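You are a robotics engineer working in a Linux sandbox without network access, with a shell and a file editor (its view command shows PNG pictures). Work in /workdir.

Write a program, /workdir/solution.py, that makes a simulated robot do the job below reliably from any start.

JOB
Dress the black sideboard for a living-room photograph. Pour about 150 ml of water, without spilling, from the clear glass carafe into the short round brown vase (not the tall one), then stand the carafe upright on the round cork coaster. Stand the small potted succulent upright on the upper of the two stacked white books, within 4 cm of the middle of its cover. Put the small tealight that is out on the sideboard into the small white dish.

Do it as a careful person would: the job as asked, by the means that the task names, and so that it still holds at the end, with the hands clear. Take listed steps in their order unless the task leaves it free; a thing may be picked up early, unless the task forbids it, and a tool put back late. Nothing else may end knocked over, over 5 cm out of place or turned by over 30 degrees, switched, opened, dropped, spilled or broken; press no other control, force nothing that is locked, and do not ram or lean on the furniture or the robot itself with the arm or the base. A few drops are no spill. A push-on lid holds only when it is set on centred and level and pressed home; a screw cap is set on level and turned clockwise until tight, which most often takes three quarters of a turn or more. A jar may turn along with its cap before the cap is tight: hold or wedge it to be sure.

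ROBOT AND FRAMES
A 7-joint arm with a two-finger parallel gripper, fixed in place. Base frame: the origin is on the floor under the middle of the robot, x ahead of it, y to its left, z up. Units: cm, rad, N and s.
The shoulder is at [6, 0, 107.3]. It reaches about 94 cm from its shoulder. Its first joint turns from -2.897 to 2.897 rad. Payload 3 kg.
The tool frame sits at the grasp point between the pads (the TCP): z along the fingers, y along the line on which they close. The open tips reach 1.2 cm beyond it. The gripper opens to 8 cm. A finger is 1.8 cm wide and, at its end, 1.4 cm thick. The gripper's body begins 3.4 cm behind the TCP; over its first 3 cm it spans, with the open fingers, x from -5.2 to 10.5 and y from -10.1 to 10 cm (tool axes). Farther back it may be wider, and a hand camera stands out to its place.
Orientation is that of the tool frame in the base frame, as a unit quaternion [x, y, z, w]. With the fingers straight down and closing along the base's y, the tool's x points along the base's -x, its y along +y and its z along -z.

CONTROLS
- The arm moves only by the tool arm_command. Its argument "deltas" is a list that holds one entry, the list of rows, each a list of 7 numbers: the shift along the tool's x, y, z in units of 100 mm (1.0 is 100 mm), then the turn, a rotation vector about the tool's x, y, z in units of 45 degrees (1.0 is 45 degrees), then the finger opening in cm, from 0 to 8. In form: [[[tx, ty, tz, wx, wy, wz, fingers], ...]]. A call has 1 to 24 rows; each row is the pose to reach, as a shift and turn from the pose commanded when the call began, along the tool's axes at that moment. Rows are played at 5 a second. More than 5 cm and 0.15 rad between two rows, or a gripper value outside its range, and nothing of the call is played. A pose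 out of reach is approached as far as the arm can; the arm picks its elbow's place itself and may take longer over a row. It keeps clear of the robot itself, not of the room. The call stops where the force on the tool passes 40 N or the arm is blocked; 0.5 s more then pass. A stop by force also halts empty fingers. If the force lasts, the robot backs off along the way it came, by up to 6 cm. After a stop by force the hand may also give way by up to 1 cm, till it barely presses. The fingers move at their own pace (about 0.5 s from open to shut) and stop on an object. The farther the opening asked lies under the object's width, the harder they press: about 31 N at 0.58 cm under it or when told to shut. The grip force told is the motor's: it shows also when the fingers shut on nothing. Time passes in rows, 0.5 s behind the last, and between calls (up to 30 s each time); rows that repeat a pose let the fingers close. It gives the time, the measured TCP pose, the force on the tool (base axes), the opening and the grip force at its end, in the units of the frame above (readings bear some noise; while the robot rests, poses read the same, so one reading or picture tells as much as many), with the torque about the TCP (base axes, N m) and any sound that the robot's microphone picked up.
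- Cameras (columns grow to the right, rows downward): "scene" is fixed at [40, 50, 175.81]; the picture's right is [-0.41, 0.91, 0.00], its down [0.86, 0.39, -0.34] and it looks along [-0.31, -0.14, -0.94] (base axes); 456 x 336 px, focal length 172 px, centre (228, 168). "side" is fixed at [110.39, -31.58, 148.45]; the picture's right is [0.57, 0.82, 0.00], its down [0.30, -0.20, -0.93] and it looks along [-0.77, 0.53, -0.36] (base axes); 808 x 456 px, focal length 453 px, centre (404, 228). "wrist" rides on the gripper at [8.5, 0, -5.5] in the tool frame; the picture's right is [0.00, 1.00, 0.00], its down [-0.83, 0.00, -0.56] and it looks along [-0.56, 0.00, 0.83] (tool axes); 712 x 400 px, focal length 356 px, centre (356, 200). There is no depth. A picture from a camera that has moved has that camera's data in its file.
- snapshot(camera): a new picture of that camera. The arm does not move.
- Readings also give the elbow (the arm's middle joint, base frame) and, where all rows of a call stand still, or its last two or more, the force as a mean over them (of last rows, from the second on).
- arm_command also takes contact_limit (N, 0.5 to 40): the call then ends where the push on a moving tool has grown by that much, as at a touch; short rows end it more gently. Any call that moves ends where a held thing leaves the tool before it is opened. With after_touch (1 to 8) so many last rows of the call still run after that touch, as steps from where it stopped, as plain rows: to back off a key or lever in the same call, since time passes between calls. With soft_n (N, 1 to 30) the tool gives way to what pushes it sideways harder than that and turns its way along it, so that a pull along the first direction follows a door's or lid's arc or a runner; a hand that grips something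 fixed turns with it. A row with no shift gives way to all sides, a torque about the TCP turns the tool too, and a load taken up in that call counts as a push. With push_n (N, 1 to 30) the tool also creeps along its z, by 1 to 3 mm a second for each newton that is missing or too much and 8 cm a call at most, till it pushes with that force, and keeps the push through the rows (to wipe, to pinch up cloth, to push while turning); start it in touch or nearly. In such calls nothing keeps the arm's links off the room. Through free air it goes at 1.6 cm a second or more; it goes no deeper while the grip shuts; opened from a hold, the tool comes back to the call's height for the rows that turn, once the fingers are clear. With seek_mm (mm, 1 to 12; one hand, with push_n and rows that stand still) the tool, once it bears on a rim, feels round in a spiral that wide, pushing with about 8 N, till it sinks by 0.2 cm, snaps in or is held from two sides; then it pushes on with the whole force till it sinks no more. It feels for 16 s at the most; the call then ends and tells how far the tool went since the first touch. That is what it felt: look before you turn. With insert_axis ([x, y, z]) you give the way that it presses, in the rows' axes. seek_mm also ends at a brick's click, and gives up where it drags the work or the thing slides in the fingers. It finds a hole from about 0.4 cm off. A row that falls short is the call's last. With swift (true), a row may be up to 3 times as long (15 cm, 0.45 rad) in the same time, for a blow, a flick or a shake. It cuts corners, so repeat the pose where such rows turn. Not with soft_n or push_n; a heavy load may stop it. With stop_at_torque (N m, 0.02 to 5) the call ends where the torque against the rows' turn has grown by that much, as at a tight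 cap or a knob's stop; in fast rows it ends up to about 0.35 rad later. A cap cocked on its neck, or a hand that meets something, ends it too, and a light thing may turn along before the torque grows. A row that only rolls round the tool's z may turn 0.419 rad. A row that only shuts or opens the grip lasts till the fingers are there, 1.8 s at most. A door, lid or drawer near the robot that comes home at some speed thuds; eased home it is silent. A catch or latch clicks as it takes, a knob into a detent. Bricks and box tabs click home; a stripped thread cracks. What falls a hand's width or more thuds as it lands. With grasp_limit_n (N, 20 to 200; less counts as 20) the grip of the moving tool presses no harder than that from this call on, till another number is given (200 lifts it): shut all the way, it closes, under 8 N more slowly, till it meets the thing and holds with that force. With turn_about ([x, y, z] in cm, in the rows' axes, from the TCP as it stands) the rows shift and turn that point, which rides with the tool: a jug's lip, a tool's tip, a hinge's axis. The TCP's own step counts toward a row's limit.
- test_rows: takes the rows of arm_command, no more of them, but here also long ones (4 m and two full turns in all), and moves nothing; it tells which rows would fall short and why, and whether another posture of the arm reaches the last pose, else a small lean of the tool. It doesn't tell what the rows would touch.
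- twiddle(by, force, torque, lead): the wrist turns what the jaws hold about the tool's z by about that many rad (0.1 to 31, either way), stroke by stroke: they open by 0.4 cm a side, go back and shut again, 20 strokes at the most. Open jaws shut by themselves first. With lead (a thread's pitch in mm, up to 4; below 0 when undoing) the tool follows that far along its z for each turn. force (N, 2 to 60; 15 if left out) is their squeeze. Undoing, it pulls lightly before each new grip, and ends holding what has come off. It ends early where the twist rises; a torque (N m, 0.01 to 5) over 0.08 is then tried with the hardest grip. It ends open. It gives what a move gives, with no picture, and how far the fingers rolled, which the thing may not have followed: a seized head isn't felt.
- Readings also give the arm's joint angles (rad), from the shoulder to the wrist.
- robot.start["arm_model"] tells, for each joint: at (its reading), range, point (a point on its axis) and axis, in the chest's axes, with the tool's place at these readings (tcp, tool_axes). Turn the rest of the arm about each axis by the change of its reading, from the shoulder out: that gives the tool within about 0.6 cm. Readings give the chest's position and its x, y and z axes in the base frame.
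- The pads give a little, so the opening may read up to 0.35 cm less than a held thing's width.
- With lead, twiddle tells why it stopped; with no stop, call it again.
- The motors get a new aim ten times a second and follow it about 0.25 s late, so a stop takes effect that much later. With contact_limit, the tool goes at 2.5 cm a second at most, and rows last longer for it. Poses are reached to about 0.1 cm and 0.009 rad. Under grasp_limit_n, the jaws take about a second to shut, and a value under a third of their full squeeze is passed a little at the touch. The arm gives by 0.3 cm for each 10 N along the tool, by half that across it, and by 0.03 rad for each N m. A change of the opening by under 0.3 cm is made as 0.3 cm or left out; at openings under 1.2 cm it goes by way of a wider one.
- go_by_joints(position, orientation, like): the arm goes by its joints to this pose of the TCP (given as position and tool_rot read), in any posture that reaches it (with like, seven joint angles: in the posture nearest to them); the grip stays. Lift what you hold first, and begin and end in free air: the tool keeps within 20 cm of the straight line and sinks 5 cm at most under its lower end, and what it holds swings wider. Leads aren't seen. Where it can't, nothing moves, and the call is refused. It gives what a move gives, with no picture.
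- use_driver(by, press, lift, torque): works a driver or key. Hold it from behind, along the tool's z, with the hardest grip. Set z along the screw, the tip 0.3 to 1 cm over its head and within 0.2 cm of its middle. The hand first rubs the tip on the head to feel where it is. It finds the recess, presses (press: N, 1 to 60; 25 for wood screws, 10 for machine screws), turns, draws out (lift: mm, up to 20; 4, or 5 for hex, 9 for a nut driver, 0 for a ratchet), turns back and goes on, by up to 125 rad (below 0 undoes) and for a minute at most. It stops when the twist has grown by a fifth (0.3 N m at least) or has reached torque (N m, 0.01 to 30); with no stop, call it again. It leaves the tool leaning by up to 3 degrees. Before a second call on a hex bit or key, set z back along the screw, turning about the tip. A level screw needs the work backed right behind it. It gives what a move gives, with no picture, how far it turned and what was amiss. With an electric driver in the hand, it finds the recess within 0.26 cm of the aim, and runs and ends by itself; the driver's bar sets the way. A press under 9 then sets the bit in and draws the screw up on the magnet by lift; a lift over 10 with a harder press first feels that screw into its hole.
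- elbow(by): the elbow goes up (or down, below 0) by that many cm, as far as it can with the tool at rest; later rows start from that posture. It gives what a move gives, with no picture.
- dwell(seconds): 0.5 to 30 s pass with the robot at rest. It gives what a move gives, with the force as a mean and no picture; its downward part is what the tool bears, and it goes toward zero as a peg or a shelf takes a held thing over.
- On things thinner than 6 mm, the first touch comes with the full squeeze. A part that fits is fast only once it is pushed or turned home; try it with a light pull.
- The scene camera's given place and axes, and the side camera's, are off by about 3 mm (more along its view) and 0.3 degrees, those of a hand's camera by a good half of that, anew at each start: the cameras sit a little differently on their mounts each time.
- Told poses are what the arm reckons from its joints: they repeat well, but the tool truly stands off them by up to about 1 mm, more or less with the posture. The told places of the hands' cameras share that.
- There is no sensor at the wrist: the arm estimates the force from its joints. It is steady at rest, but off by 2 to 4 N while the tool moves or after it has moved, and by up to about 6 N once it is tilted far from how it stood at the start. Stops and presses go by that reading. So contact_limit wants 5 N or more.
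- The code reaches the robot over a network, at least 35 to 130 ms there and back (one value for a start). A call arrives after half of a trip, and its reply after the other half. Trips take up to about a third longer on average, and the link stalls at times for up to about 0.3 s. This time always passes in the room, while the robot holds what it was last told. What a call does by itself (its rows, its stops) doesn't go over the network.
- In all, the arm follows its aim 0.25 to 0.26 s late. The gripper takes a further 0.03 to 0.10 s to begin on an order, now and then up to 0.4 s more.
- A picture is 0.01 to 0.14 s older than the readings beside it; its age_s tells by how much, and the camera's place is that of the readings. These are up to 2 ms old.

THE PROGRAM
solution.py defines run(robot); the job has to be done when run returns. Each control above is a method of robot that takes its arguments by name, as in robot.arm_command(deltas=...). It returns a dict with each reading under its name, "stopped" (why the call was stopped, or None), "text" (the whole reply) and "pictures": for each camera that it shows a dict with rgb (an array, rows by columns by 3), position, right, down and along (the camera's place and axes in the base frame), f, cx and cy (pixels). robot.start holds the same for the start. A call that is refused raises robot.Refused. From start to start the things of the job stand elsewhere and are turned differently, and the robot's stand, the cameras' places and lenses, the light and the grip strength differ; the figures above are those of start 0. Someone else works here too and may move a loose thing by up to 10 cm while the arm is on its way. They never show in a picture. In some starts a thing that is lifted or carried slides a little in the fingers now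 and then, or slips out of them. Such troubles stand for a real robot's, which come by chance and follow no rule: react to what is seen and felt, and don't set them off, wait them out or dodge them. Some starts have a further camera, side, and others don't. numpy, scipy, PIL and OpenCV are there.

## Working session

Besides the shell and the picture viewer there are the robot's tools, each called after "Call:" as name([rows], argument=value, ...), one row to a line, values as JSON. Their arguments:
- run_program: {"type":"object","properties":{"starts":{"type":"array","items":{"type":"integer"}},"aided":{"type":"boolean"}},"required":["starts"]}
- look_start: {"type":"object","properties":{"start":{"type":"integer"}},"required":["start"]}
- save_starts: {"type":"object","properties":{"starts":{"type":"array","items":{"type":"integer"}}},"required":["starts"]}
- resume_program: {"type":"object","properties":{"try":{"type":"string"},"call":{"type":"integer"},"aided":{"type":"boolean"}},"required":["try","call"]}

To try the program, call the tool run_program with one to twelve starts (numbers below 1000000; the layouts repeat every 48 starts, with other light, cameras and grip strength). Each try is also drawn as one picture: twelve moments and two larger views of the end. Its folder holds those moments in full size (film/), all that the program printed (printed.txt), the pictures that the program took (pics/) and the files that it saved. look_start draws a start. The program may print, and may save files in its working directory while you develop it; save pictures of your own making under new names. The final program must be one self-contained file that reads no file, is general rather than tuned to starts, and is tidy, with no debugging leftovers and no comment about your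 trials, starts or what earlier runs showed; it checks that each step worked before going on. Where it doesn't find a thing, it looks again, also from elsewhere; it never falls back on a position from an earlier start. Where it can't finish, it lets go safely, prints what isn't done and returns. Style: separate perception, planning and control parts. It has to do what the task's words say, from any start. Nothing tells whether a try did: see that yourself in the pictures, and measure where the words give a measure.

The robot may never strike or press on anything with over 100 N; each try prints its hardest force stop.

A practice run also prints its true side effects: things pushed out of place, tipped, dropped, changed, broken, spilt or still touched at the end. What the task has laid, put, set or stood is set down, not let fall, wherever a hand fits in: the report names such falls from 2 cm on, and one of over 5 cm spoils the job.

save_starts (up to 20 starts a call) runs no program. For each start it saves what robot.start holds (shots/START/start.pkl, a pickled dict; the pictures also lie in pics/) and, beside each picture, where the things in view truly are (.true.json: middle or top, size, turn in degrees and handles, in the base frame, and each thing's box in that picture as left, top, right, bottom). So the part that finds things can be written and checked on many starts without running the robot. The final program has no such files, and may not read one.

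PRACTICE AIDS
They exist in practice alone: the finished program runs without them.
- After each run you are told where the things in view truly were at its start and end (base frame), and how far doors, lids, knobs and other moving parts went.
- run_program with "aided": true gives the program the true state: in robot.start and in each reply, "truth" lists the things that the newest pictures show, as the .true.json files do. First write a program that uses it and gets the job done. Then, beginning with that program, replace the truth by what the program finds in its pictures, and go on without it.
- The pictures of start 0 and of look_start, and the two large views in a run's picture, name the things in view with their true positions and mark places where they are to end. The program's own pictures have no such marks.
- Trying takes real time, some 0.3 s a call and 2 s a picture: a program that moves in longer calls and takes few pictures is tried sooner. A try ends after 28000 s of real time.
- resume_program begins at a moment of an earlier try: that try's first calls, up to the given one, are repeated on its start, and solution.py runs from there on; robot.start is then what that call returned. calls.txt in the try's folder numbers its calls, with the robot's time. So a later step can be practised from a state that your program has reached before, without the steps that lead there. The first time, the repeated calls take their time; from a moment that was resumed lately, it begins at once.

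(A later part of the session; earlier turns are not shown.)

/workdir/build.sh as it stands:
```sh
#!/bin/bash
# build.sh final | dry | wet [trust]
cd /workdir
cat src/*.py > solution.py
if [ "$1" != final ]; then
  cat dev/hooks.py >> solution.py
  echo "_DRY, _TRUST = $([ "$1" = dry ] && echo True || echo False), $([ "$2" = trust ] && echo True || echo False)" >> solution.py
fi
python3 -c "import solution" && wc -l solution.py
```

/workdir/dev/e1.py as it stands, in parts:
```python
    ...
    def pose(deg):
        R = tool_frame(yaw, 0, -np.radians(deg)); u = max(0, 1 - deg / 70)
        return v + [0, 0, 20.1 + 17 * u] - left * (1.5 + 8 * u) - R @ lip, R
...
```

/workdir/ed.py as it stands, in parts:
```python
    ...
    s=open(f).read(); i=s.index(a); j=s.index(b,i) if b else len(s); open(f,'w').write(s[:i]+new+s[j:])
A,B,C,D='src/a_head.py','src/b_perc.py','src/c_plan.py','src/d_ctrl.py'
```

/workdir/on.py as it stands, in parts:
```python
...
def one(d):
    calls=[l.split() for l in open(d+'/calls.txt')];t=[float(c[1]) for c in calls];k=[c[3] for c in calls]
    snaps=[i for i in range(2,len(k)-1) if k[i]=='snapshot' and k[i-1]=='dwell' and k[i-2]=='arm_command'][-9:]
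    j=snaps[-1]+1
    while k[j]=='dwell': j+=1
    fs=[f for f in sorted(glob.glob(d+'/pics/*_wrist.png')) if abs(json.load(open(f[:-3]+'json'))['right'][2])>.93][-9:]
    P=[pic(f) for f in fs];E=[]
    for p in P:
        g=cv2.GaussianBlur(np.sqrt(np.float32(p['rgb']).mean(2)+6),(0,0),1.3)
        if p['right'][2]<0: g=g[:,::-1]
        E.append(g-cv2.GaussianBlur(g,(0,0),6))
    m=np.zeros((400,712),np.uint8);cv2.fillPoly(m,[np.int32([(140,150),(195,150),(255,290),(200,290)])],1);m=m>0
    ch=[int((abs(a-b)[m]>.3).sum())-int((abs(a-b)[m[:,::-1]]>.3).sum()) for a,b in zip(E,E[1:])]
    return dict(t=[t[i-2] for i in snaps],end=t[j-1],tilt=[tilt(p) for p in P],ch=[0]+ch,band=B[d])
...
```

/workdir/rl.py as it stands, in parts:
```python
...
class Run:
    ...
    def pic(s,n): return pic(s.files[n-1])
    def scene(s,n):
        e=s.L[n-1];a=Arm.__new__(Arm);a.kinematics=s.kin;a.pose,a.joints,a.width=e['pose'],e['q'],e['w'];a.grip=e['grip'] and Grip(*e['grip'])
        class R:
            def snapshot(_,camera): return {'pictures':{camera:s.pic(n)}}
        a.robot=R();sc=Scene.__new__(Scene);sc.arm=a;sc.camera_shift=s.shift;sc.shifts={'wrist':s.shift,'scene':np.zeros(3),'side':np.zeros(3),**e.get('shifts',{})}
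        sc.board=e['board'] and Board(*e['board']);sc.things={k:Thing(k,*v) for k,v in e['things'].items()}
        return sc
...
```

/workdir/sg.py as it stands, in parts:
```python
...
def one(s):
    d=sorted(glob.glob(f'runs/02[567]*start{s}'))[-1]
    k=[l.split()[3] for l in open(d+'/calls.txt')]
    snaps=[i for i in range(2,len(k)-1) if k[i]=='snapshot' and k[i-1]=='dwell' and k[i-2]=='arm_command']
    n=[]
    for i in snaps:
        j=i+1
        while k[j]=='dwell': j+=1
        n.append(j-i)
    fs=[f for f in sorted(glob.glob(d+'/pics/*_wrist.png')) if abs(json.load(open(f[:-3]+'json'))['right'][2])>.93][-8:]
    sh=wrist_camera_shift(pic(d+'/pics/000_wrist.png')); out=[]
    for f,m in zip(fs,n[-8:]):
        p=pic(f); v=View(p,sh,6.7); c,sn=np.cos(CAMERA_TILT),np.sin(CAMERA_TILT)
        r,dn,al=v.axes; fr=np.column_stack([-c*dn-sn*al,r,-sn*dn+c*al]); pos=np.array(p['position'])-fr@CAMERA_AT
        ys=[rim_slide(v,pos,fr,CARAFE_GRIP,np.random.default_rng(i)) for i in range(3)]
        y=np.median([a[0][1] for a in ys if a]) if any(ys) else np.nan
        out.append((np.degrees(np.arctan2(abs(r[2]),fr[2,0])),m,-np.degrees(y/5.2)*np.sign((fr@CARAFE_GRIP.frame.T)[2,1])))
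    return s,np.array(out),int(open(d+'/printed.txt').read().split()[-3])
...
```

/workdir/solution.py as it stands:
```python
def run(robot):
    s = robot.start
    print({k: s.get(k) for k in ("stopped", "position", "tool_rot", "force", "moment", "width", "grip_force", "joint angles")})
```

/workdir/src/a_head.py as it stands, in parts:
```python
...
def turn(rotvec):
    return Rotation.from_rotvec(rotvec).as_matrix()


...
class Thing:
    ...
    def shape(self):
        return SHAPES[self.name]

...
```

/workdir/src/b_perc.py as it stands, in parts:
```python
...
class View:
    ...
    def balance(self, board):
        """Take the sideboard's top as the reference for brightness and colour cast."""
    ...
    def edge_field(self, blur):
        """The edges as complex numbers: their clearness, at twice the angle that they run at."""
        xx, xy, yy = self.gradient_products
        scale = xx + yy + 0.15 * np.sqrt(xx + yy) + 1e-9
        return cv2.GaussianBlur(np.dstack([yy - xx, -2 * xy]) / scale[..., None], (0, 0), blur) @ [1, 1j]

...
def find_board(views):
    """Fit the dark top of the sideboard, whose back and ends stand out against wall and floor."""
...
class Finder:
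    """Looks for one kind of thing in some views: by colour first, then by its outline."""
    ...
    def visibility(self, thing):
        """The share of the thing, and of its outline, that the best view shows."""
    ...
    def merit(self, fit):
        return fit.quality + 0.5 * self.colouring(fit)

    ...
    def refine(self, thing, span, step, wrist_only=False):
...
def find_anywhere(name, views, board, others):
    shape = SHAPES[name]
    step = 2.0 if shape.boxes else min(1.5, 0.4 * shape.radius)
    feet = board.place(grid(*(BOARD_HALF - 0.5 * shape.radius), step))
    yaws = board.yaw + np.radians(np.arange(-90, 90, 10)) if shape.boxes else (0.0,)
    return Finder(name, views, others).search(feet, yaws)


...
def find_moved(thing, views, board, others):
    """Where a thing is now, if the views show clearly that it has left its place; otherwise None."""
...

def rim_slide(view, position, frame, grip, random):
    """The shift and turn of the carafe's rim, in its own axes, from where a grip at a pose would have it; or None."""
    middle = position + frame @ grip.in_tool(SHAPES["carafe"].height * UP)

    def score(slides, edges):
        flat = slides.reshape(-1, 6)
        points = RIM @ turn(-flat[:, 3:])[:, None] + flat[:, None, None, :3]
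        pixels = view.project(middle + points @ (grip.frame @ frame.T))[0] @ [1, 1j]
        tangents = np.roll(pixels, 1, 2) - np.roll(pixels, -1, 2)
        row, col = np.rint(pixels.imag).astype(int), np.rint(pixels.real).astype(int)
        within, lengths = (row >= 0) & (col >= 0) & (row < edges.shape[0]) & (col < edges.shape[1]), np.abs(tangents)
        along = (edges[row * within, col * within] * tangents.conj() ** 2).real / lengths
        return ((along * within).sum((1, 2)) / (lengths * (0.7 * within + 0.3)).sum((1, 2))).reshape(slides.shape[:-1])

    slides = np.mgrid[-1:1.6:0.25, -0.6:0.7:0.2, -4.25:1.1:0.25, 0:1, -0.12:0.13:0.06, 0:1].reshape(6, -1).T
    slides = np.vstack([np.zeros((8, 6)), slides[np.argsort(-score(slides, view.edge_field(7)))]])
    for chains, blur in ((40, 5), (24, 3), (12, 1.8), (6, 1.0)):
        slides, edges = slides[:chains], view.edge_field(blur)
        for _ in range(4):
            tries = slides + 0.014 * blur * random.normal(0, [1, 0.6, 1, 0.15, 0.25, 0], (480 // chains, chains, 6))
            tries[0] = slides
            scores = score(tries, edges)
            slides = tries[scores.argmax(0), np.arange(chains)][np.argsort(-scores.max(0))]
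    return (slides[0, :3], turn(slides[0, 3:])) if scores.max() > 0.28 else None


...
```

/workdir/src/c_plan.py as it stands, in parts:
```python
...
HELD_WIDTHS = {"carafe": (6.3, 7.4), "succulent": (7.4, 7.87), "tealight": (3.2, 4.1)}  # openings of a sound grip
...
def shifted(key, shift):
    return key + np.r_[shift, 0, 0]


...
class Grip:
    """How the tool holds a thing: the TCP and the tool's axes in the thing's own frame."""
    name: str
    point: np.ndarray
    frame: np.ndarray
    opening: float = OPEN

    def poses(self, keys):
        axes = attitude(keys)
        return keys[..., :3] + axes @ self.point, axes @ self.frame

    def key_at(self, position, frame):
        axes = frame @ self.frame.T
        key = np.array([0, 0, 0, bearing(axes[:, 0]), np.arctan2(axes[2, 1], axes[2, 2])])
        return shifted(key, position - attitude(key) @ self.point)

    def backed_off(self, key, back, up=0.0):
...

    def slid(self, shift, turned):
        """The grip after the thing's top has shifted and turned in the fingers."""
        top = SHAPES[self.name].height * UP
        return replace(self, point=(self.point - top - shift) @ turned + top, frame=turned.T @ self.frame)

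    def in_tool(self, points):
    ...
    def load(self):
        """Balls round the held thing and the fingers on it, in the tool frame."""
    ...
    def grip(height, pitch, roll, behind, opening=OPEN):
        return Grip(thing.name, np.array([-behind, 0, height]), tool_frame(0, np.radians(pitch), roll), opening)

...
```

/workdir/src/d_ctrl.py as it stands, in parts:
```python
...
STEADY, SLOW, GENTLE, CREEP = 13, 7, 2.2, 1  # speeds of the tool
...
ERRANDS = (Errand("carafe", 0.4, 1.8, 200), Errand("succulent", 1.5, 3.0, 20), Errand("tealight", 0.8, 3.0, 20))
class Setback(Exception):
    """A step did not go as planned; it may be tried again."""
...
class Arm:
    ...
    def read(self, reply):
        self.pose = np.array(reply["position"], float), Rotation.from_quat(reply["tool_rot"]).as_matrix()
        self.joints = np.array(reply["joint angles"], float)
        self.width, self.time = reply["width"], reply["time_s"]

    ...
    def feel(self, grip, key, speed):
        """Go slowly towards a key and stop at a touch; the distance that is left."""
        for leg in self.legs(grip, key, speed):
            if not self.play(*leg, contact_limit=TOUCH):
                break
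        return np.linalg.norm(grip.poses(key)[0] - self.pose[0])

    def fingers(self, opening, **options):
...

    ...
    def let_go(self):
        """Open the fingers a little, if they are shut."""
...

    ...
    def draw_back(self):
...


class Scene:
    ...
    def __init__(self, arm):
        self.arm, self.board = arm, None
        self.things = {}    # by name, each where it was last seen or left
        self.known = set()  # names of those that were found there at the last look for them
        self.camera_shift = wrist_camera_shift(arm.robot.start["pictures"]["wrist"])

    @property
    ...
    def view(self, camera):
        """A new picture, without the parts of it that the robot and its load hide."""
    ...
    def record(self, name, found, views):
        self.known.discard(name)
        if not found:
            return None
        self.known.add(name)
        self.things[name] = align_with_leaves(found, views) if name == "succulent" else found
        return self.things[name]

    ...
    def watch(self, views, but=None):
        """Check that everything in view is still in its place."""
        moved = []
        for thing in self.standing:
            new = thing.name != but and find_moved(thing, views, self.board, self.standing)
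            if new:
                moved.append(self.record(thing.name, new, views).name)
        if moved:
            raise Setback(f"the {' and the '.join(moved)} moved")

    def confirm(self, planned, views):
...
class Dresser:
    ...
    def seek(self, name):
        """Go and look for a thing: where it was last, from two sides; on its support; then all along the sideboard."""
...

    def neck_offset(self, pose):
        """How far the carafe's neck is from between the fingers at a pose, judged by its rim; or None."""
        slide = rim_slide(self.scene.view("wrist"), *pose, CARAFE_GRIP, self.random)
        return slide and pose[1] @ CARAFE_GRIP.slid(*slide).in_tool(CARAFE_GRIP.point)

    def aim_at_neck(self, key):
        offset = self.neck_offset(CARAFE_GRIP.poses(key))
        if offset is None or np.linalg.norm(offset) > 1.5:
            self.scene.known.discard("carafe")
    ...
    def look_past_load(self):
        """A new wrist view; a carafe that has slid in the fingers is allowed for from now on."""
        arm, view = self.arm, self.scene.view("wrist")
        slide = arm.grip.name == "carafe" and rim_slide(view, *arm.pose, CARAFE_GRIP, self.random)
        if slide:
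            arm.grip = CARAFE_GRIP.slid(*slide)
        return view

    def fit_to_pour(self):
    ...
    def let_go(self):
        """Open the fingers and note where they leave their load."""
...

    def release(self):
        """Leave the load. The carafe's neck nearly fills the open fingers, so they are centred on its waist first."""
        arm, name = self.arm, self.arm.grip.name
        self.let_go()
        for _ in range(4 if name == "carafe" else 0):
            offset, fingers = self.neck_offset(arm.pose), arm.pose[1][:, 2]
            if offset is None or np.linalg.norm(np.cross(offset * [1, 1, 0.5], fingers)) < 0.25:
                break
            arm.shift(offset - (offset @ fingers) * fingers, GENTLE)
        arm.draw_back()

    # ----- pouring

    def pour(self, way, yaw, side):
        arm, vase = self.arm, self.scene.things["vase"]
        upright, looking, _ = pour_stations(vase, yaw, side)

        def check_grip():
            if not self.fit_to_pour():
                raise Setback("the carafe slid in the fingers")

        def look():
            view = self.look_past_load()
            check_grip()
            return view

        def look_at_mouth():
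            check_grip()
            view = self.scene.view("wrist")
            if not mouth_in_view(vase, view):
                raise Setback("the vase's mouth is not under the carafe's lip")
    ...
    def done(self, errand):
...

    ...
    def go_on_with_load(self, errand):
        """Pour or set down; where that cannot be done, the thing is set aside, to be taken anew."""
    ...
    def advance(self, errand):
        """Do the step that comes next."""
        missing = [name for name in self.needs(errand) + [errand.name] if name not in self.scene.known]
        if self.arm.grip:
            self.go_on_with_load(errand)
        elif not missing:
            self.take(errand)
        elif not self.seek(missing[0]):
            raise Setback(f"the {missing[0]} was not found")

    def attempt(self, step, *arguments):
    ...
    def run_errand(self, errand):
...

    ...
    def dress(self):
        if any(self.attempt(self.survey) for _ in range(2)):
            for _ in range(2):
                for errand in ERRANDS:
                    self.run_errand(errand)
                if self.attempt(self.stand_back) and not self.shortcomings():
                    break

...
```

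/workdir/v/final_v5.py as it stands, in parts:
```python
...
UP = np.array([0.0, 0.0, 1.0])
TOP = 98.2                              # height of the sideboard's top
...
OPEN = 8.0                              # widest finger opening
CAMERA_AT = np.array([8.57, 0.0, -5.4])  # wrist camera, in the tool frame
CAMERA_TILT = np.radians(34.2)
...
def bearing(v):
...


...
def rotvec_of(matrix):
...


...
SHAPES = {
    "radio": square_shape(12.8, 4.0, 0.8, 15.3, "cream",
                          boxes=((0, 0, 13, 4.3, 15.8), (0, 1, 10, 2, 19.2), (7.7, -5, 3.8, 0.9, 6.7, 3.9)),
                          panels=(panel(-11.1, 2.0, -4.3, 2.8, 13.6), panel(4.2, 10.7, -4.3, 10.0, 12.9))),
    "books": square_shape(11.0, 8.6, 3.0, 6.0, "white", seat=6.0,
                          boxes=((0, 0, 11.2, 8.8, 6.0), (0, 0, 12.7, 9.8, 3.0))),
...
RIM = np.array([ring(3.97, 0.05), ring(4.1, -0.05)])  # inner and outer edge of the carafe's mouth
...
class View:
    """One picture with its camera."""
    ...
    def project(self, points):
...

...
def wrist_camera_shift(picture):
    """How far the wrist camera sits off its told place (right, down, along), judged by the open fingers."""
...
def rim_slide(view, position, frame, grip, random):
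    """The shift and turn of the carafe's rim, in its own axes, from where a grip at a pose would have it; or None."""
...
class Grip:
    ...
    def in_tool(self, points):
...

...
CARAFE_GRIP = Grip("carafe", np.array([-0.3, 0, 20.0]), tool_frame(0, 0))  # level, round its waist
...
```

```bash
cd /workdir && cp v/final_v5.py solution.py && export OMP_NUM_THREADS=1 OPENBLAS_NUM_THREADS=1 && grep -n -B1 -A3 "^RIM" src/*.py | cut -c1-150; grep -n -A10 "def edge_field" src/*.py | cut -d- -f3- | cut -c1-140; cat > r1.py <<'E'
from rl import *
import time
def tool_pose(p):
    r,dn,al=(np.array(p[k],float) for k in ('right','down','along'))
    c,s=np.cos(CAMERA_TILT),np.sin(CAMERA_TILT)
    F=np.column_stack([-c*dn-s*al,r,-s*dn+c*al]); F=Rotation.from_matrix(F).as_matrix()
    return np.array(p['position'])-F@CAMERA_AT,F
def draw(v,pose,sl,col,im):
    position,frame=pose; g=CARAFE_GRIP
    middle=position+frame@g.in_tool(SHAPES['carafe'].height*UP)
    pts=RIM@sl[1].T+sl[0]
    for q in v.project(middle+pts@(g.frame@frame.T))[0]: cv2.polylines(im,[np.int32(q)],True,col,1)
if __name__=='__main__':
    d='runs/036_start217/pics/'; sh=wrist_camera_shift(pic(d+'000_wrist.png'))
    for n,w in ((63,7.1),(214,7.1),(217,7.3),(220,7.6),(222,7.6),(227,8),(230,8),(232,8),(239,8)):
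        p=pic(d+f'{n:03d}_wrist.png'); v=View(p,sh,w); pose=tool_pose(p); out=[]
        for seed in range(3):
            t=time.time(); sl=rim_slide(v,*pose,CARAFE_GRIP,np.random.default_rng(seed)); t=time.time()-t
            out.append('None' if sl is None else f'{sl[0].round(1)} {np.degrees(rotvec_of(sl[1])).round(0)}')
        print(n,pose[0].round(1),f'{t:.2f}s',*out)
E
python3 r1.py
```

```text
src/b_perc.py-21-PAD_DEPTH = 8.5
src/b_perc.py:22:RIM = np.array([ring(3.97, 0.05), ring(4.1, -0.05)])  # inner and outer edge of the carafe's mouth
src/b_perc.py-23-# The succulent's outer leaves: degrees from a narrow side of the rosette, and length.
src/b_perc.py-24-OUTER_LEAVES = ((6, 4.15), (58, 4.5), (91, 3.95), (143, 4.35), (195, 4.7), (228, 4.05), (280, 4.45), (313, 3.85))
src/b_perc.py-25-
src/b_perc.py:125:    def edge_field(self, blur):
        """The edges as complex numbers: their clearness, at twice the angle that they run at."""
        xx, xy, yy = self.gradient_products
        scale = xx + yy + 0.15 * np.sqrt(xx + yy) + 1e-9
        return cv2.GaussianBlur(np.dstack([yy - xx, -2 * xy]) / scale[..., None], (0, 0), blur) @ [1, 1j]

    def trace(self, polygon, spacing=0.7):
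        """Points along a closed polygon, with their normals in the picture."""
        closed = np.vstack([polygon, polygon[:1]])
        run = np.r_[0, np.cumsum(np.linalg.norm(np.diff(closed, axis=0), axis=1))]
        at = np.linspace(0, run[-1], max(32, int(run[-1] / spacing)), endpoint=False) + 0.1
63 [ 48.7  34.1 126.4] 0.18s [ 0.2 -0.   0.2] [1. 0. 0.] [ 0.2 -0.   0.2] [0. 0. 0.] [ 0.2 -0.   0.2] [0. 0. 0.]
214 [ 45.9  33.7 130. ] 0.19s [ 1.1 -0.6 -1.2] [5. 5. 0.] [ 1.1 -0.6 -1.1] [6. 5. 0.] [ 1.1 -0.5 -1.2] [5. 5. 0.]
217 [ 62.2   4.2 131.1] 0.19s [ 1.1 -0.7 -1.7] [ 1. 11.  0.] [ 1.1 -0.7 -1.7] [ 1. 11.  0.] [ 0.8 -0.3 -0.8] [7. 5. 0.]
220 [ 62.    4.7 124.2] 0.21s [ 1.1 -0.6 -1.5] [3. 8. 0.] [ 1.2 -0.7 -1.6] [2. 9. 0.] [ 1.1 -0.7 -1.5] [3. 9. 0.]
222 [ 62.    4.7 124.2] 0.18s [ 1.1 -0.6 -1.5] [2. 8. 0.] [ 1.  -0.6 -1.5] [3. 9. 0.] [ 1.1 -0.6 -1.4] [3. 8. 0.]
227 [ 62.1   4.6 119.8] 0.20s [ 1.1 -0.1 -1.3] [3. 7. 0.] [ 1.3 -0.2 -1.6] [1. 7. 0.] [ 1.1 -0.1 -1.3] [3. 7. 0.]
230 [ 62.4   4.5 118.2] 0.23s [ 1.6 -0.7  0.2] [4. 7. 0.] [ 1.4 -0.6  0.4] [4. 7. 0.] [ 1.4 -0.5  0.4] [4. 7. 0.]
232 [ 62.6   4.2 118.3] 0.18s [ 1.9 -0.1 -4.5] [ 1. 10.  0.] [ 1.8 -0.1 -4.5] [ 1. 10.  0.] [ 1.9 -0.1 -4.5] [ 1. 10.  0.]
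239 [ 41.4 -16.9 139. ] 0.19s [ 0.9  0.1 -3.6] [3. 5. 0.] [ 0.9  0.1 -3.5] [3. 5. 0.] [ 1.   0.1 -3.6] [3. 5. 0.]
```

```bash
cd /workdir && export OMP_NUM_THREADS=1 OPENBLAS_NUM_THREADS=1 && cat > r2.py <<'E'
from r1 import *
def scorer(view,position,frame,grip=CARAFE_GRIP):
    middle = position + frame @ grip.in_tool(SHAPES["carafe"].height * UP)
    def score(slides, edges):
        flat = slides.reshape(-1, 6)
        points = RIM @ turn(-flat[:, 3:])[:, None] + flat[:, None, None, :3]
        pixels = view.project(middle + points @ (grip.frame @ frame.T))[0] @ [1, 1j]
        tangents = np.roll(pixels, 1, 2) - np.roll(pixels, -1, 2)
        row, col = np.rint(pixels.imag).astype(int), np.rint(pixels.real).astype(int)
        within, lengths = (row >= 0) & (col >= 0) & (row < edges.shape[0]) & (col < edges.shape[1]), np.abs(tangents)
        along = (edges[row * within, col * within] * tangents.conj() ** 2).real / lengths
        return ((along * within).sum((1, 2)) / (lengths * (0.7 * within + 0.3)).sum((1, 2))).reshape(slides.shape[:-1])
    return score
def wide(view,pose,random,N=40000):
    score=scorer(view,*pose)
    s=random.uniform([-2.5,-1.5,-5,-.3,-.4,0],[2.5,1.5,1.5,.3,.4,0],(N,6)); e=view.edge_field(7)
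    s=s[np.argsort(-np.concatenate([score(c,e) for c in np.array_split(s,N//4000)]))]
    for chains, blur in ((300,7),(150, 5), (60, 3), (24, 1.8), (12, 1.0)):
        s, edges = s[:chains], view.edge_field(blur)
        for _ in range(10):
            tries = s + 0.014 * blur * random.normal(0, [1, 0.6, 1, 0.2, 0.25, 0], (2400 // chains, chains, 6)); tries[0] = s
            sc = score(tries, edges); s = tries[sc.argmax(0), np.arange(chains)][np.argsort(-sc.max(0))]
    return s[0],sc.max()
if __name__=='__main__':
    d='runs/036_start217/pics/'; sh=wrist_camera_shift(pic(d+'000_wrist.png')); ims=[]
    for n,w in ((63,7.1),(214,7.1),(217,7.3),(222,7.6),(227,8),(230,8),(232,8),(239,8)):
        p=pic(d+f'{n:03d}_wrist.png'); v=View(p,sh,w); pose=tool_pose(p)
        s,sc=wide(v,pose,np.random.default_rng(0)); old=rim_slide(v,*pose,CARAFE_GRIP,np.random.default_rng(0))
        so=scorer(v,*pose)(np.r_[old[0],rotvec_of(old[1])][None],v.edge_field(1.0))[0]
        g=CARAFE_GRIP.slid(s[:3],turn(s[3:])); ax=pose[1]@g.frame.T
        print(n,s[:3].round(1),np.degrees(s[3:5]).round(0),f'{sc:.2f} old {so:.2f} | up',ax[:,2].round(2),'foot',(pose[0]-ax@g.point).round(1),'grip pt',g.point.round(1))
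        im=np.ascontiguousarray(np.uint8(p['rgb'])); draw(v,pose,old,(255,0,0),im); draw(v,pose,(s[:3],turn(s[3:])),(0,255,0),im); ims.append(im[40:360,120:640])
    from PIL import Image
    Image.fromarray(np.vstack([np.hstack([ims[1],ims[3]]),np.hstack([ims[5],ims[6]])])).save('/tmp/r2.png')
E
python3 r2.py
```

```text
63 [ 0.2 -0.   0.2] [1. 0.] 0.54 old 0.54 | up [-0.8   0.26  0.54] foot [ 64.6  29.3 115.6] grip pt [-0.5 -0.  19.8]
214 [ 0.8 -0.3 -0.8] [7. 7.] 0.58 old 0.40 | up [ 0.08 -0.03  1.  ] foot [ 44.3  34.9 109.4] grip pt [-0.5 -0.2 20.7]
217 [ 0.8 -0.3 -0.8] [7. 6.] 0.44 old 0.38 | up [0.02 0.   1.  ] foot [ 62.1   4.6 110.3] grip pt [-0.6 -0.2 20.7]
222 [ 0.8 -0.3 -0.8] [7. 6.] 0.44 old 0.36 | up [ 0.02 -0.09  1.  ] foot [ 61.8   7.  103.6] grip pt [-0.6 -0.2 20.7]
227 [ 0.9  0.1 -0.9] [6. 7.] 0.44 old 0.39 | up [ 0.01 -0.04  1.  ] foot [62.   6.3 99. ] grip pt [-0.7 -0.5 20.8]
230 [ 1.2 -0.2  0.6] [6. 7.] 0.37 old 0.33 | up [ 0.03 -0.05  1.  ] foot [62.3  6.3 99. ] grip pt [-0.8 -0.4 19.3]
232 [ 2.8 -0.2 -5.3] [-6. 12.] 0.30 old 0.28 | up [-0.03  0.17  0.99] foot [65.8  1.6 93.8] grip pt [-3.   0.2 24.7]
239 [ 0.9  0.1 -3.6] [3. 5.] 0.54 old 0.54 | up [0.26 0.18 0.95] foot [ 36.  -20.3 116.4] grip pt [-1.1 -0.2 23.5]
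```

View /tmp/r2.png

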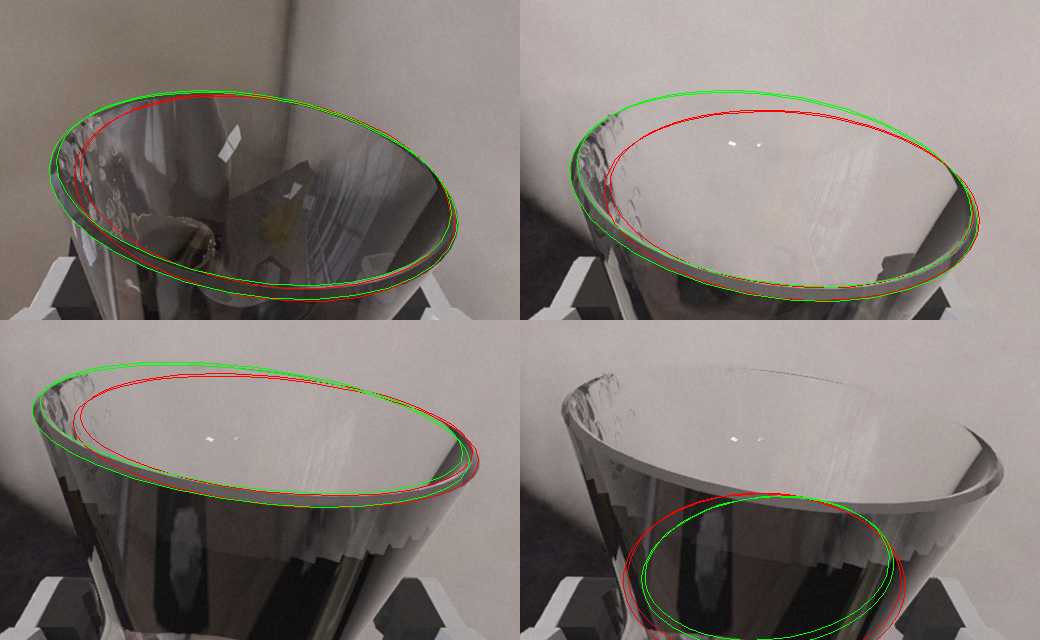

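```bash
cd /workdir && cp -r src src_bak8 && export OMP_NUM_THREADS=1 OPENBLAS_NUM_THREADS=1 && python3 - <<'E'
def sub(p,a,b):
    s=open(p).read(); assert s.count(a)==1,(p,a,s.count(a)); open(p,'w').write(s.replace(a,b))
P,C,D='src/b_perc.py','src/c_plan.py','src/d_ctrl.py'
sub(P,'''def rim_slide(view, position, frame, grip, random):
    """The shift and turn of the carafe's rim, in its own axes, from where a grip at a pose would have it; or None."""
''','''def likely_slides(held):
    """Shifts and turns that the carafe's rim may have while its neck is between shut fingers, or while it stands."""
    if not held:
        return np.mgrid[-1.2:1.3:0.2, -0.9:1:0.15, -0.3:0.5:0.15, -0.08:0.1:0.04, -0.04:0.05:0.04, 0:1].reshape(6, -1).T
    slides = np.mgrid[-1:1.6:0.25, -0.2:0.3:0.2, -4.25:0.6:0.25, -0.12:0.13:0.06, -0.12:0.13:0.06, 0:1].reshape(6, -1).T
    slides[:, 1] -= slides[:, 3] * (slides[:, 2] + 4.5)  # it leans sideways about the pads
    return slides


def rim_slide(view, position, frame, grip, guesses, expected, random):
    """The shift and turn of the carafe's rim, in its own axes, from where a grip at a pose would have it; or None."""
''')
sub(P,'''    slides = np.mgrid[-1:1.6:0.25, -0.6:0.7:0.2, -4.25:1.1:0.25, 0:1, -0.12:0.13:0.06, 0:1].reshape(6, -1).T
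    slides = np.vstack([np.zeros((8, 6)), slides[np.argsort(-score(slides, view.edge_field(7)))]])
    for chains, blur in ((40, 5), (24, 3), (12, 1.8), (6, 1.0)):
        slides, edges = slides[:chains], view.edge_field(blur)
        for _ in range(4):
            tries = slides + 0.014 * blur * random.normal(0, [1, 0.6, 1, 0.15, 0.25, 0], (480 // chains, chains, 6))
''','''    slides = guesses[np.argsort(-score(guesses, view.edge_field(6)))]
    for chains, blur in ((100, 5), (60, 3), (30, 1.8), (10, 1.0)):
        slides, edges = np.vstack([expected, expected, slides])[:chains], view.edge_field(blur)
        for _ in range(6):
            tries = slides + 0.014 * blur * random.normal(0, [1, 0.6, 1, 0.25, 0.25, 0], (900 // chains, chains, 6))
''')
sub(P,'''    return (slides[0, :3], turn(slides[0, 3:])) if scores.max() > 0.28 else None''','''    return slides[0] if scores.max() > 0.28 else None''')
sub(C,'''    opening: float = OPEN

    def poses''','''    opening: float = OPEN
    slide: tuple = (0.0,) * 6  # how the thing's top has shifted and turned since it was taken

    def poses''')
sub(C,'''    def slid(self, shift, turned):
        """The grip after the thing's top has shifted and turned in the fingers."""
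        top = SHAPES[self.name].height * UP
        return replace(self, point=(self.point - top - shift) @ turned + top, frame=turned.T @ self.frame)
''','''    def slid(self, slide):
        """The grip after the thing's top has shifted and turned in the fingers."""
        top, turned = SHAPES[self.name].height * UP, turn(slide[3:])
        return replace(self, point=(self.point - top - slide[:3]) @ turned + top, frame=turned.T @ self.frame,
                       slide=tuple(slide))
''')
sub(D,'''    def neck_offset(self, pose):
        """How far the carafe's neck is from between the fingers at a pose, judged by its rim; or None."""
        slide = rim_slide(self.scene.view("wrist"), *pose, CARAFE_GRIP, self.random)
        return slide and pose[1] @ CARAFE_GRIP.slid(*slide).in_tool(CARAFE_GRIP.point)

    def aim_at_neck(self, key):
        offset = self.neck_offset(CARAFE_GRIP.poses(key))
''','''    def neck_offset(self, key):
        """How far the standing carafe's neck is from where a key has it, judged by its rim; or None."""
        view, pose = self.scene.view("wrist"), CARAFE_GRIP.poses(key)
        slide = rim_slide(view, *pose, CARAFE_GRIP, likely_slides(held=False), CARAFE_GRIP.slide, self.random)
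        return None if slide is None else pose[1] @ CARAFE_GRIP.slid(slide).in_tool(CARAFE_GRIP.point)

    def aim_at_neck(self, key):
        offset = self.neck_offset(key)
''')
sub(D,'''        slide = arm.grip.name == "carafe" and rim_slide(view, *arm.pose, CARAFE_GRIP, self.random)
        if slide:
            arm.grip = CARAFE_GRIP.slid(*slide)
        return view
''','''        if arm.grip.name == "carafe":
            slide = rim_slide(view, *arm.pose, CARAFE_GRIP, likely_slides(held=True), arm.grip.slide, self.random)
            if slide is not None:
                arm.grip = CARAFE_GRIP.slid(slide)
        return view
''')
s=open(D).read(); i=s.index('    def release(self):'); j=s.index('    # ----- pouring')
s=s[:i]+'''    def release(self):
        """Leave the load; since the carafe could hang on open fingers, they are shut once to be sure of it."""
        arm, grip = self.arm, self.arm.grip
        self.let_go()
        if grip.name == "carafe":
            self.centre_on_waist(arm.pose[0] + arm.pose[1] @ grip.in_tool(CARAFE_GRIP.point * UP))
        with suppress(Setback):
            arm.draw_back()
        if grip.name == "carafe":
            arm.fingers(0)
            if arm.width > HELD_WIDTHS["carafe"][0]:
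                arm.grip = CARAFE_GRIP
                self.look_past_load()
                raise Setback("the carafe stayed between the fingers")
            arm.fingers(OPEN)

    def centre_on_waist(self, waist):
        """Centre the open fingers on the standing carafe's waist, which nearly fills them."""
        arm, carafe = self.arm, self.scene.things["carafe"]
        key = np.r_[waist[:2], carafe.foot[2], carafe.yaw, 0]
        for _ in range(5):
            offset = self.neck_offset(key)
            if offset is not None:
                key = shifted(key, offset * [1, 1, 0])
            up, aside, _ = (CARAFE_GRIP.poses(key)[0] - arm.pose[0]) @ arm.pose[1]
            if np.hypot(up / 2, aside) < 0.25:
                break
            arm.feel(Grip("hand", *arm.pose), np.r_[arm.pose[1] @ [up, np.clip(aside, -0.7, 0.7), 0], 0, 0], GENTLE)

'''+s[j:]
open(D,'w').write(s)
E
./build.sh final; cp v/final_v5.py /tmp/old5.py
cat > r3.py <<'E'
# old vs new rim fit on the saved pictures of a run
from r2 import *
sys.path.insert(0,'/tmp'); import old5
def go(d,verbose):
    sh=wrist_camera_shift(pic(d+'/pics/000_wrist.png')); last=np.zeros(6); rnd=np.random.default_rng(0); rows=[]
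    for f in sorted(glob.glob(d+'/pics/*_wrist.png')):
        n=int(f[-13:-10]); import json
        j=json.load(open(glob.glob(f[:-4]+'*.json')[0])); pos,F=tool_pose(j)
        if F[2,0]<.93 or not 117<pos[2]<150: continue
        p=pic(f); v=View(p,sh,7.3); old=old5.rim_slide(v,pos,F,CARAFE_GRIP,rnd); e=v.edge_field(1.); S=scorer(v,pos,F)
        o=None if old is None else np.r_[old[0],rotvec_of(old[1])]
        t=time.time(); new=rim_slide(v,pos,F,CARAFE_GRIP,likely_slides(True),last,rnd); t=time.time()-t
        if new is not None: last=new
        st=None; lone=not os.path.exists(f'{d}/pics/{n+1:03d}_scene.png')
        if lone and pos[2]<122.5 and n>60:
            key=np.r_[pos[:2]+.5*F[:2,2],TOP+.6,bearing(F[:,2]),0]; P=CARAFE_GRIP.poses(key)
            s=rim_slide(v,*P,CARAFE_GRIP,likely_slides(False),np.zeros(6),rnd)
            st=(np.full(3,np.nan),0,np.zeros(6)) if s is None else ((P[0]+P[1]@CARAFE_GRIP.slid(s).in_tool(CARAFE_GRIP.point)-pos)@F,scorer(v,*P)(s[None],e)[0],s)
        sc=lambda s: 0 if s is None else S(s[None],e)[0]
        rows.append((d,n,o,sc(o),new,sc(new),st,t,pos))
        fm=lambda s:'None' if s is None else f'{s[:3].round(1)}{np.degrees(s[3:5]).round(0)} {sc(s):.2f}'
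        if verbose: print(n,f'{t:.2f}s old',fm(o),'new',fm(new),'' if st is None else f'standing {st[0].round(1)} {st[1]:.2f} {np.degrees(st[2][3:5]).round(0)}')
    return rows
if __name__=='__main__':
    import pickle
    for d in sys.argv[1:]: pickle.dump(go(d,os.environ.get('V')),open('/tmp/rim_'+d.split('/')[-1]+'.pkl','wb'))
E
V=1 python3 r3.py runs/036_start217 | head -24
```

```text
1810 solution.py
22 0.42s old None new None 
24 0.38s old None new None 
36 0.36s old None new None 
39 0.45s old None new None 
42 0.37s old None new None 
45 0.34s old None new None 
48 0.32s old [1.9 0.7 0.7][0. 4.] 0.30 new [2.1 0.7 0.5][-2.  3.] 0.33 
54 0.37s old [0.2 0.  0.2][ 0. -0.] 0.63 new [0.2 0.  0.2][ 0. -0.] 0.63 
57 0.31s old [ 0.2 -0.   0.2][ 0. -0.] 0.67 new [ 0.2 -0.   0.2][ 0. -0.] 0.67 
60 0.31s old [0.2 0.  0.2][ 0. -0.] 0.68 new [ 0.2 -0.   0.2][ 0. -0.] 0.68 
214 0.33s old [ 1.1 -0.6 -1.2][6. 4.] 0.41 new [ 0.8 -0.3 -0.8][7. 7.] 0.58 
217 0.40s old [ 1.1 -0.7 -1.6][2. 9.] 0.37 new [ 0.8 -0.3 -0.8][7. 6.] 0.44 
220 0.34s old [ 1.1 -0.7 -1.6][ 2. 10.] 0.37 new [ 0.8 -0.3 -0.8][7. 6.] 0.43 
222 0.35s old [ 1.1 -0.7 -1.6][ 2. 10.] 0.35 new [ 0.8 -0.3 -0.8][6. 6.] 0.44 
227 0.38s old [ 1.1 -0.1 -1.3][3. 7.] 0.39 new [ 0.9  0.1 -0.9][5. 7.] 0.44 standing [-0.8 -0.6  0.3] 0.44 [ 2. -1.]
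230 0.35s old [ 1.4 -0.5  0.4][4. 7.] 0.36 new [ 1.1 -0.3  0.6][6. 8.] 0.42 standing [ 0.7 -0.2  0.4] 0.42 [ 3. -0.]
232 0.34s old None new [ 1.1 -0.4  0.5][7. 7.] 0.41 standing [ 0.7 -0.2  0.5] 0.41 [ 4. -0.]
239 0.35s old [ 0.9  0.1 -3.6][3. 5.] 0.54 new [ 0.8  0.  -3.5][5. 5.] 0.55 
241 0.34s old [ 0.9  0.1 -3.5][3. 1.] 0.57 new [ 0.9  0.1 -3.5][3. 1.] 0.57 
247 0.31s old [ 0.8  0.2 -3.2][ -1. -15.] 0.55 new [ 0.9 -0.1 -3.1][  5. -14.] 0.57 
249 0.39s old [ 0.8 -0.  -3.2][  4. -15.] 0.56 new [ 0.7  0.1 -3.2][  2. -17.] 0.60 
251 0.32s old [ 0.8  0.1 -3.3][  1. -13.] 0.58 new [ 0.8  0.1 -3.3][  1. -13.] 0.58 
253 0.35s old [ 0.8  0.1 -3.3][  1. -14.] 0.58 new [ 0.7  0.1 -3.3][  1. -14.] 0.58 
255 0.34s old [ 0.7  0.1 -3.3][  1. -14.] 0.53 new [ 0.7  0.1 -3.3][  1. -14.] 0.53 
```

```bash
cd /workdir && export OMP_NUM_THREADS=1 OPENBLAS_NUM_THREADS=1 && nproc && (ls -d $(grep -l "carafe slid" runs/02[5-9]*/printed.txt runs/030*/printed.txt | xargs -n1 dirname) runs/035* runs/036* | xargs -P 3 -n 11 python3 r3.py > /tmp/r3.log 2>&1 &) ; grep -n -A26 "^def find_moved" src/b_perc.py | cut -d- -f2- ; grep -n -A22 "^def find_near" src/b_perc.py | cut -d- -f2-; grep -n -i "radio" src/*.py | cut -c1-170
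```

```text
1
347:def find_moved(thing, views, board, others):
    """Where a thing is now, if the views show clearly that it has left its place; otherwise None."""
    finder = Finder(thing.name, views, others)
    needed = 0.8
    if finder.visibility(thing) > 0.6:
        stayed = finder.refine(thing, 1.2, 0.2)
        if stayed.quality > 0.6 and finder.merit(stayed) > 0.85:
            return None
        needed = finder.merit(stayed) + 0.2
    elif thing.name not in ("coaster", "dish"):  # their places are often hidden by what is brought to them
        return None
    new = find_near(thing, views, board, others)
    moved = new and np.linalg.norm(new.foot - thing.foot) > 2 and finder.visibility(new) > 0.4 \
        and new.quality > 0.45 and finder.merit(new) > needed
    return new if moved else None


def mouth_in_view(vase, view):
    """Whether a close picture shows the rim of the vase's mouth where it is expected."""
    points, normals = view.trace(vase.loops[-1], 0.25)
    moved = points + grid(1.0, 1.0, 0.05)[:, None]
    seen = view.lookup(moved)[2]
    return ((view.edge_strength(view.project(moved)[0], normals) * seen).sum(1) / (seen.sum(1) + 8)).max() > 0.33


def stream_in_view(rim, first, second):
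    """Whether water runs over the carafe's rim: between two views at rest, its lowest point flickers, not its top."""
338:def find_near(thing, views, board, others, radius=12):
    """A thing at or around the place where it is thought to be, or None."""
    step = 1.5 if thing.shape.boxes else min(1.0, 0.3 * thing.shape.radius)
    yaws = thing.yaw + np.radians(np.arange(-30, 31, 10)) if thing.shape.boxes else (0.0,)
    feet = thing.foot + grid(radius, radius, step)
    feet = seated(thing.name, np.vstack([thing.foot, feet[board.holds(feet, 0.5 * thing.shape.radius)]]), others)
    return Finder(thing.name, views, others).search(feet, yaws, [replace(thing, foot=feet[0])])


def find_moved(thing, views, board, others):
    """Where a thing is now, if the views show clearly that it has left its place; otherwise None."""
    finder = Finder(thing.name, views, others)
    needed = 0.8
    if finder.visibility(thing) > 0.6:
        stayed = finder.refine(thing, 1.2, 0.2)
        if stayed.quality > 0.6 and finder.merit(stayed) > 0.85:
            return None
        needed = finder.merit(stayed) + 0.2
    elif thing.name not in ("coaster", "dish"):  # their places are often hidden by what is brought to them
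        return None
    new = find_near(thing, views, board, others)
    moved = new and np.linalg.norm(new.foot - thing.foot) > 2 and finder.visibility(new) > 0.4 \
        and new.quality > 0.45 and finder.merit(new) > needed
src/a_head.py:121:    "radio": square_shape(12.8, 4.0, 0.8, 15.3, "cream",
```

View /workdir/runs/036_start216/film.png

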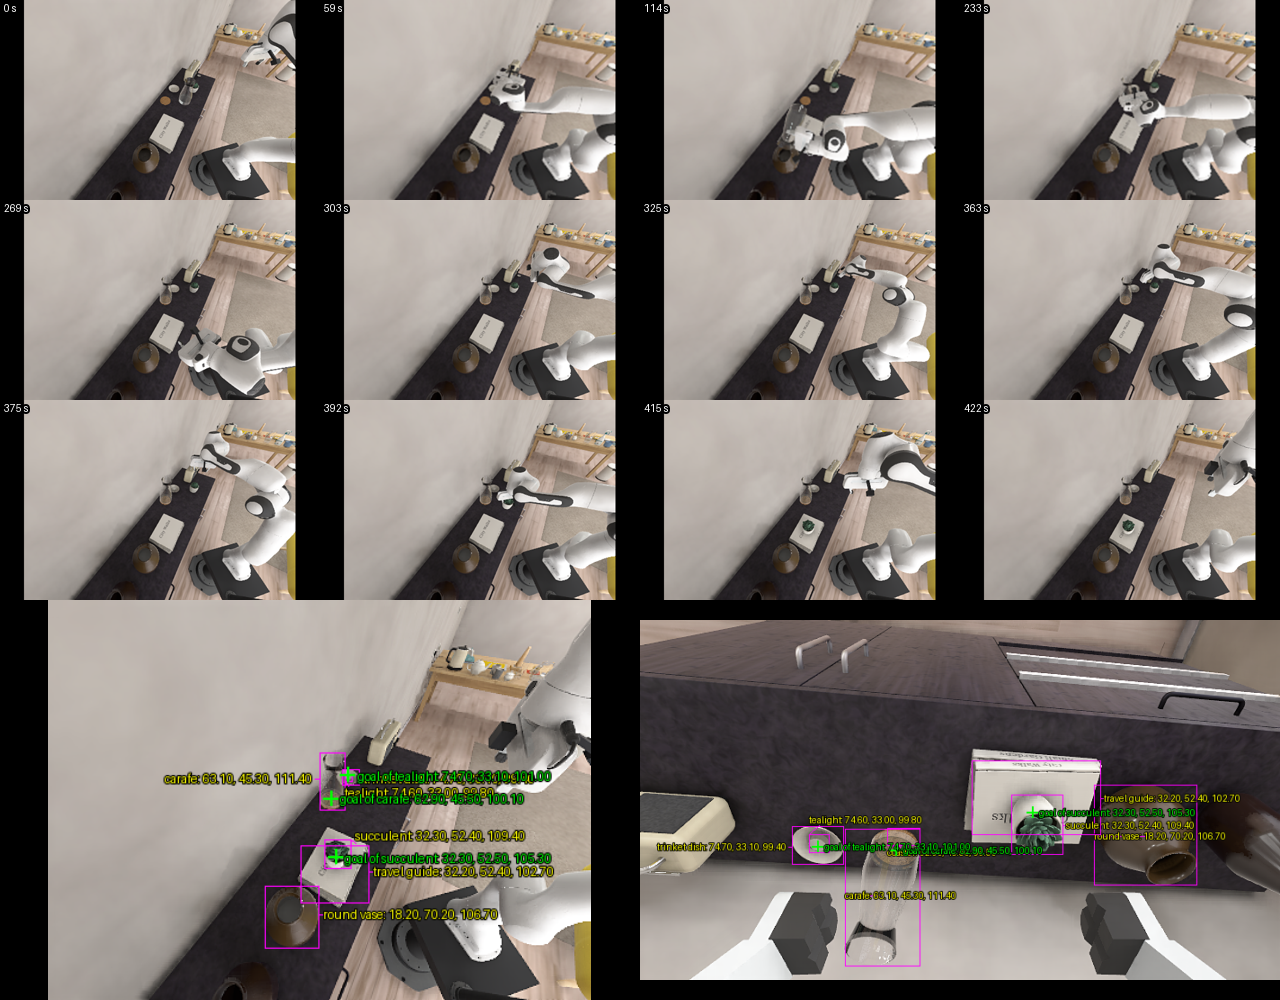

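```bash
cd /workdir && export OMP_NUM_THREADS=1 OPENBLAS_NUM_THREADS=1 && grep -c "radio moved\|tall vase moved\|tall.* moved" runs/0[23]*/printed.txt | grep -v ":0"; cat > r4.py <<'E'
from r1 import *
d='runs/036_start216/pics/'; sh=wrist_camera_shift(pic(d+'000_wrist.png'))
fs=sorted(glob.glob(d+'*_wrist.png'))
views=[View(pic(d+'001_scene.png'))]+[View(pic(f),sh,8.) for f in fs[1:5]]
board=find_board(views); things={}
for v in views: v.balance(board)
for n in SHAPES:
    t=find_anywhere(n,views,board,list(things.values()))
    if t: things[n]=t
r=things['radio']; print(list(things)); print('radio',r.foot.round(1),np.degrees(r.yaw).round(),round(r.quality,2))
for f in fs[5:]:
    n=int(f[-13:-10]); s=d+f'{n+1:03d}_scene.png'
    if not os.path.exists(s) or n>290: continue
    vs=[View(pic(f),sh,8.),View(pic(s))]
    for v in vs: v.balance(board)
    F=Finder('radio',vs,list(things.values())); new=find_moved(r,vs,board,list(things.values()))
    if new:
        W=Finder('radio',vs[:1],list(things.values())); st=F.refine(r,1.2,.2)
        print(n,f'vis {F.visibility(r):.2f} wrist {W.visibility(r):.2f} stayed q{st.quality:.2f} m{F.merit(st):.2f} -> ',new.foot.round(1),np.degrees(new.yaw).round(),f'q{new.quality:.2f} m{F.merit(new):.2f} wristvis {W.visibility(new):.2f}')
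E
python3 r4.py; sed -n '/^class Finder/,/^def seated/p' src/b_perc.py | grep -A14 "def visibility\|def merit" | cut -c1-130
```

```text
runs/020_start41/printed.txt:2
runs/036_start216/printed.txt:3
['radio', 'books', 'succulent', 'vase', 'tall vase', 'carafe', 'dish', 'coaster', 'tealight']
radio [90.3  7.3 98.2] -45.0 0.83
252 vis 0.76 wrist 0.47 stayed q0.47 m0.50 ->  [85.5 10.5 98.2] -57.0 q0.66 m0.75 wristvis 0.38
    def visibility(self, thing):
        """The share of the thing, and of its outline, that the best view shows."""
        spots, shares = thing.place(self.shape.inside), [0.0]
        for view, hidden in zip(self.views, self.hidden):
            share = view.lookup(spots, hidden)[2].mean()
            if share:
                shares.append(min(share, view.lookup(view.outline(thing)[0], hidden)[2].mean()))
        return max(shares)

    def colouring(self, fit):
        return self.colour_score(fit.foot[None], fit.yaw)[0]

    def merit(self, fit):
        return fit.quality + 0.5 * self.colouring(fit)

    def convincing(self, fit):
        return fit.quality > self.shape.edges_needed[int(self.colouring(fit) > 0.1)]

    def refine(self, thing, span, step, wrist_only=False):
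        shifts = grid(span, span, step)
        turns = np.linspace(-0.05, 0.05, 7) * span if self.shape.boxes else [0.0]
        fits = []
        for change in turns:
            turned = replace(thing, yaw=thing.yaw + change)
            score = self.edge_score(turned, shifts, wrist_only)
            fits.append(replace(turned, foot=thing.foot + shifts[score.argmax()], quality=score.max()))
        return max(fits, key=lambda fit: fit.quality)
```

```bash
cd /workdir && export OMP_NUM_THREADS=1 OPENBLAS_NUM_THREADS=1 && python3 - <<'E'
def sub(p,a,b):
    s=open(p).read(); assert s.count(a)==1,(p,a,s.count(a)); open(p,'w').write(s.replace(a,b))
D='src/d_ctrl.py'
sub(D,'''        self.things = {}    # by name, each where it was last seen or left
        self.known = set()  # names of those that were found there at the last look for them
''','''        self.things = {}      # by name, each where it was last seen or left
        self.known = set()    # names of those that were found there at the last look for them
        self.doubted = set()  # names of those that seemed to move, and have had no close look since
''')
sub(D,'''        self.known.discard(name)
        if not found:
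''','''        self.known.discard(name)
        self.doubted.discard(name)
        if not found:
''')
sub(D,'''        if moved:
            raise Setback''','''        if moved:
            self.doubted.update(moved)
            raise Setback''')
sub(D,'''if name not in self.scene.known]
        if self.arm.grip:
            self.go_on_with_load(errand)
''','''if name not in self.scene.known]
        doubted = sorted(self.scene.doubted - {errand.name})
        if self.arm.grip:
            self.go_on_with_load(errand)
        elif doubted:
            self.scene.doubted.discard(doubted[0])
            self.seek(doubted[0])
''')
sub(D,'''            for _ in range(2):
                for errand in ERRANDS:
                    self.run_errand(errand)
''','''            for last_round in (False, True):
                for errand in ERRANDS:
                    self.run_errand(errand)
                    if not (last_round or self.done(errand)):
                        break
''')
E
./build.sh final; awk 'length>120' solution.py; while pgrep -f r3.py >/dev/null; do sleep 5; [ $((++k)) -gt 105 ] && break; done; ls /tmp/rim_*.pkl | wc -l; cat /tmp/r3.log | tail -3
```

```text
1819 solution.py
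33
```

```bash
cd /workdir && python3 - <<'E'
import pickle,glob,numpy as np
np.set_printoptions(suppress=True)
R=[r for f in sorted(glob.glob('/tmp/rim_*.pkl')) for r in pickle.load(open(f,'rb')) if '217' not in r[0]]
fm=lambda s,sc:'None' if s is None else f'{s[:3].round(1)}{np.degrees(s[3:5]).round(0)} {sc:.2f}'
held=[r for r in R if max(r[3],r[5])>.36 and min(x[0] for x in (r[2],r[4]) if x is not None)<1.7]
print(len(R),'pictures;',len(held),'with the rim near; new score min/median',np.min([r[5] for r in held]).round(2),np.median([r[5] for r in held]).round(2))
k=0
for d,n,o,so,new,sn,st,t,pos in held:
    if o is None or new is None or abs(o-new)[:3].max()>.3 or abs(o-new)[3:].max()>.045:
        k+=1
        if k<14: print(d[-3:],n,'old',fm(o,so),'new',fm(new,sn))
print('differ',k)
S=[r for r in held if r[6] is not None and r[8][2]<120.3 and r[4] is not None and abs(r[8][2]+r[4][2]-118.9)<.8]
bad=[r for r in S if not np.linalg.norm(r[6][0]-[r[4][2],-r[4][1],r[4][0]])<.5]
print('standing',len(S),'min score',min(r[6][1] for r in S).round(2),'disagree',len(bad))
for r in bad[:8]: print(r[0][-3:],r[1],fm(r[4],r[5]),r[6][0].round(1),round(r[6][1],2),r[8][2].round(1))
E
```

```text
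653 pictures; 299 with the rim near; new score min/median 0.33 0.51
198 235 old [ 0.8 -0.5 -0.6][-0.  7.] 0.35 new [ 0.5 -0.2 -0.1][3. 5.] 0.36
206 52 old [2.2 0.5 0.5][0. 3.] 0.37 new [1.4 0.  0.1][ 0. -7.] 0.33
differ 2
standing 48 min score 0.36 disagree 10
156 218 [ 0.8 -0.6 -0.1][2. 6.] 0.42 [-0.   0.4  0.2] 0.42 118.8
156 220 [ 0.8 -0.4  0.1][3. 7.] 0.41 [0.2 0.2 0.2] 0.41 118.7
162 190 [-0.3 -0.8 -0. ][ 6. -2.] 0.42 [-0.   0.2 -0.2] 0.41 118.3
162 359 [ 0.5 -0.2 -0.4][4. 6.] 0.42 [-0.3 -0.1 -0. ] 0.42 119.1
162 361 [ 0.6 -0.3 -0. ][4. 6.] 0.44 [ 0.1 -0.1  0. ] 0.43 118.7
198 245 [ 1.5  0.3 -0.4][2. 8.] 0.38 [-0.3 -0.5  0.7] 0.38 119.2
198 247 [ 1.5  0.3 -0. ][0. 9.] 0.38 [ 0.1 -0.3  0.7] 0.38 118.7
198 249 [ 1.5 -0.   0. ][0. 9.] 0.37 [0.1 0.1 0.8] 0.36 118.7
```

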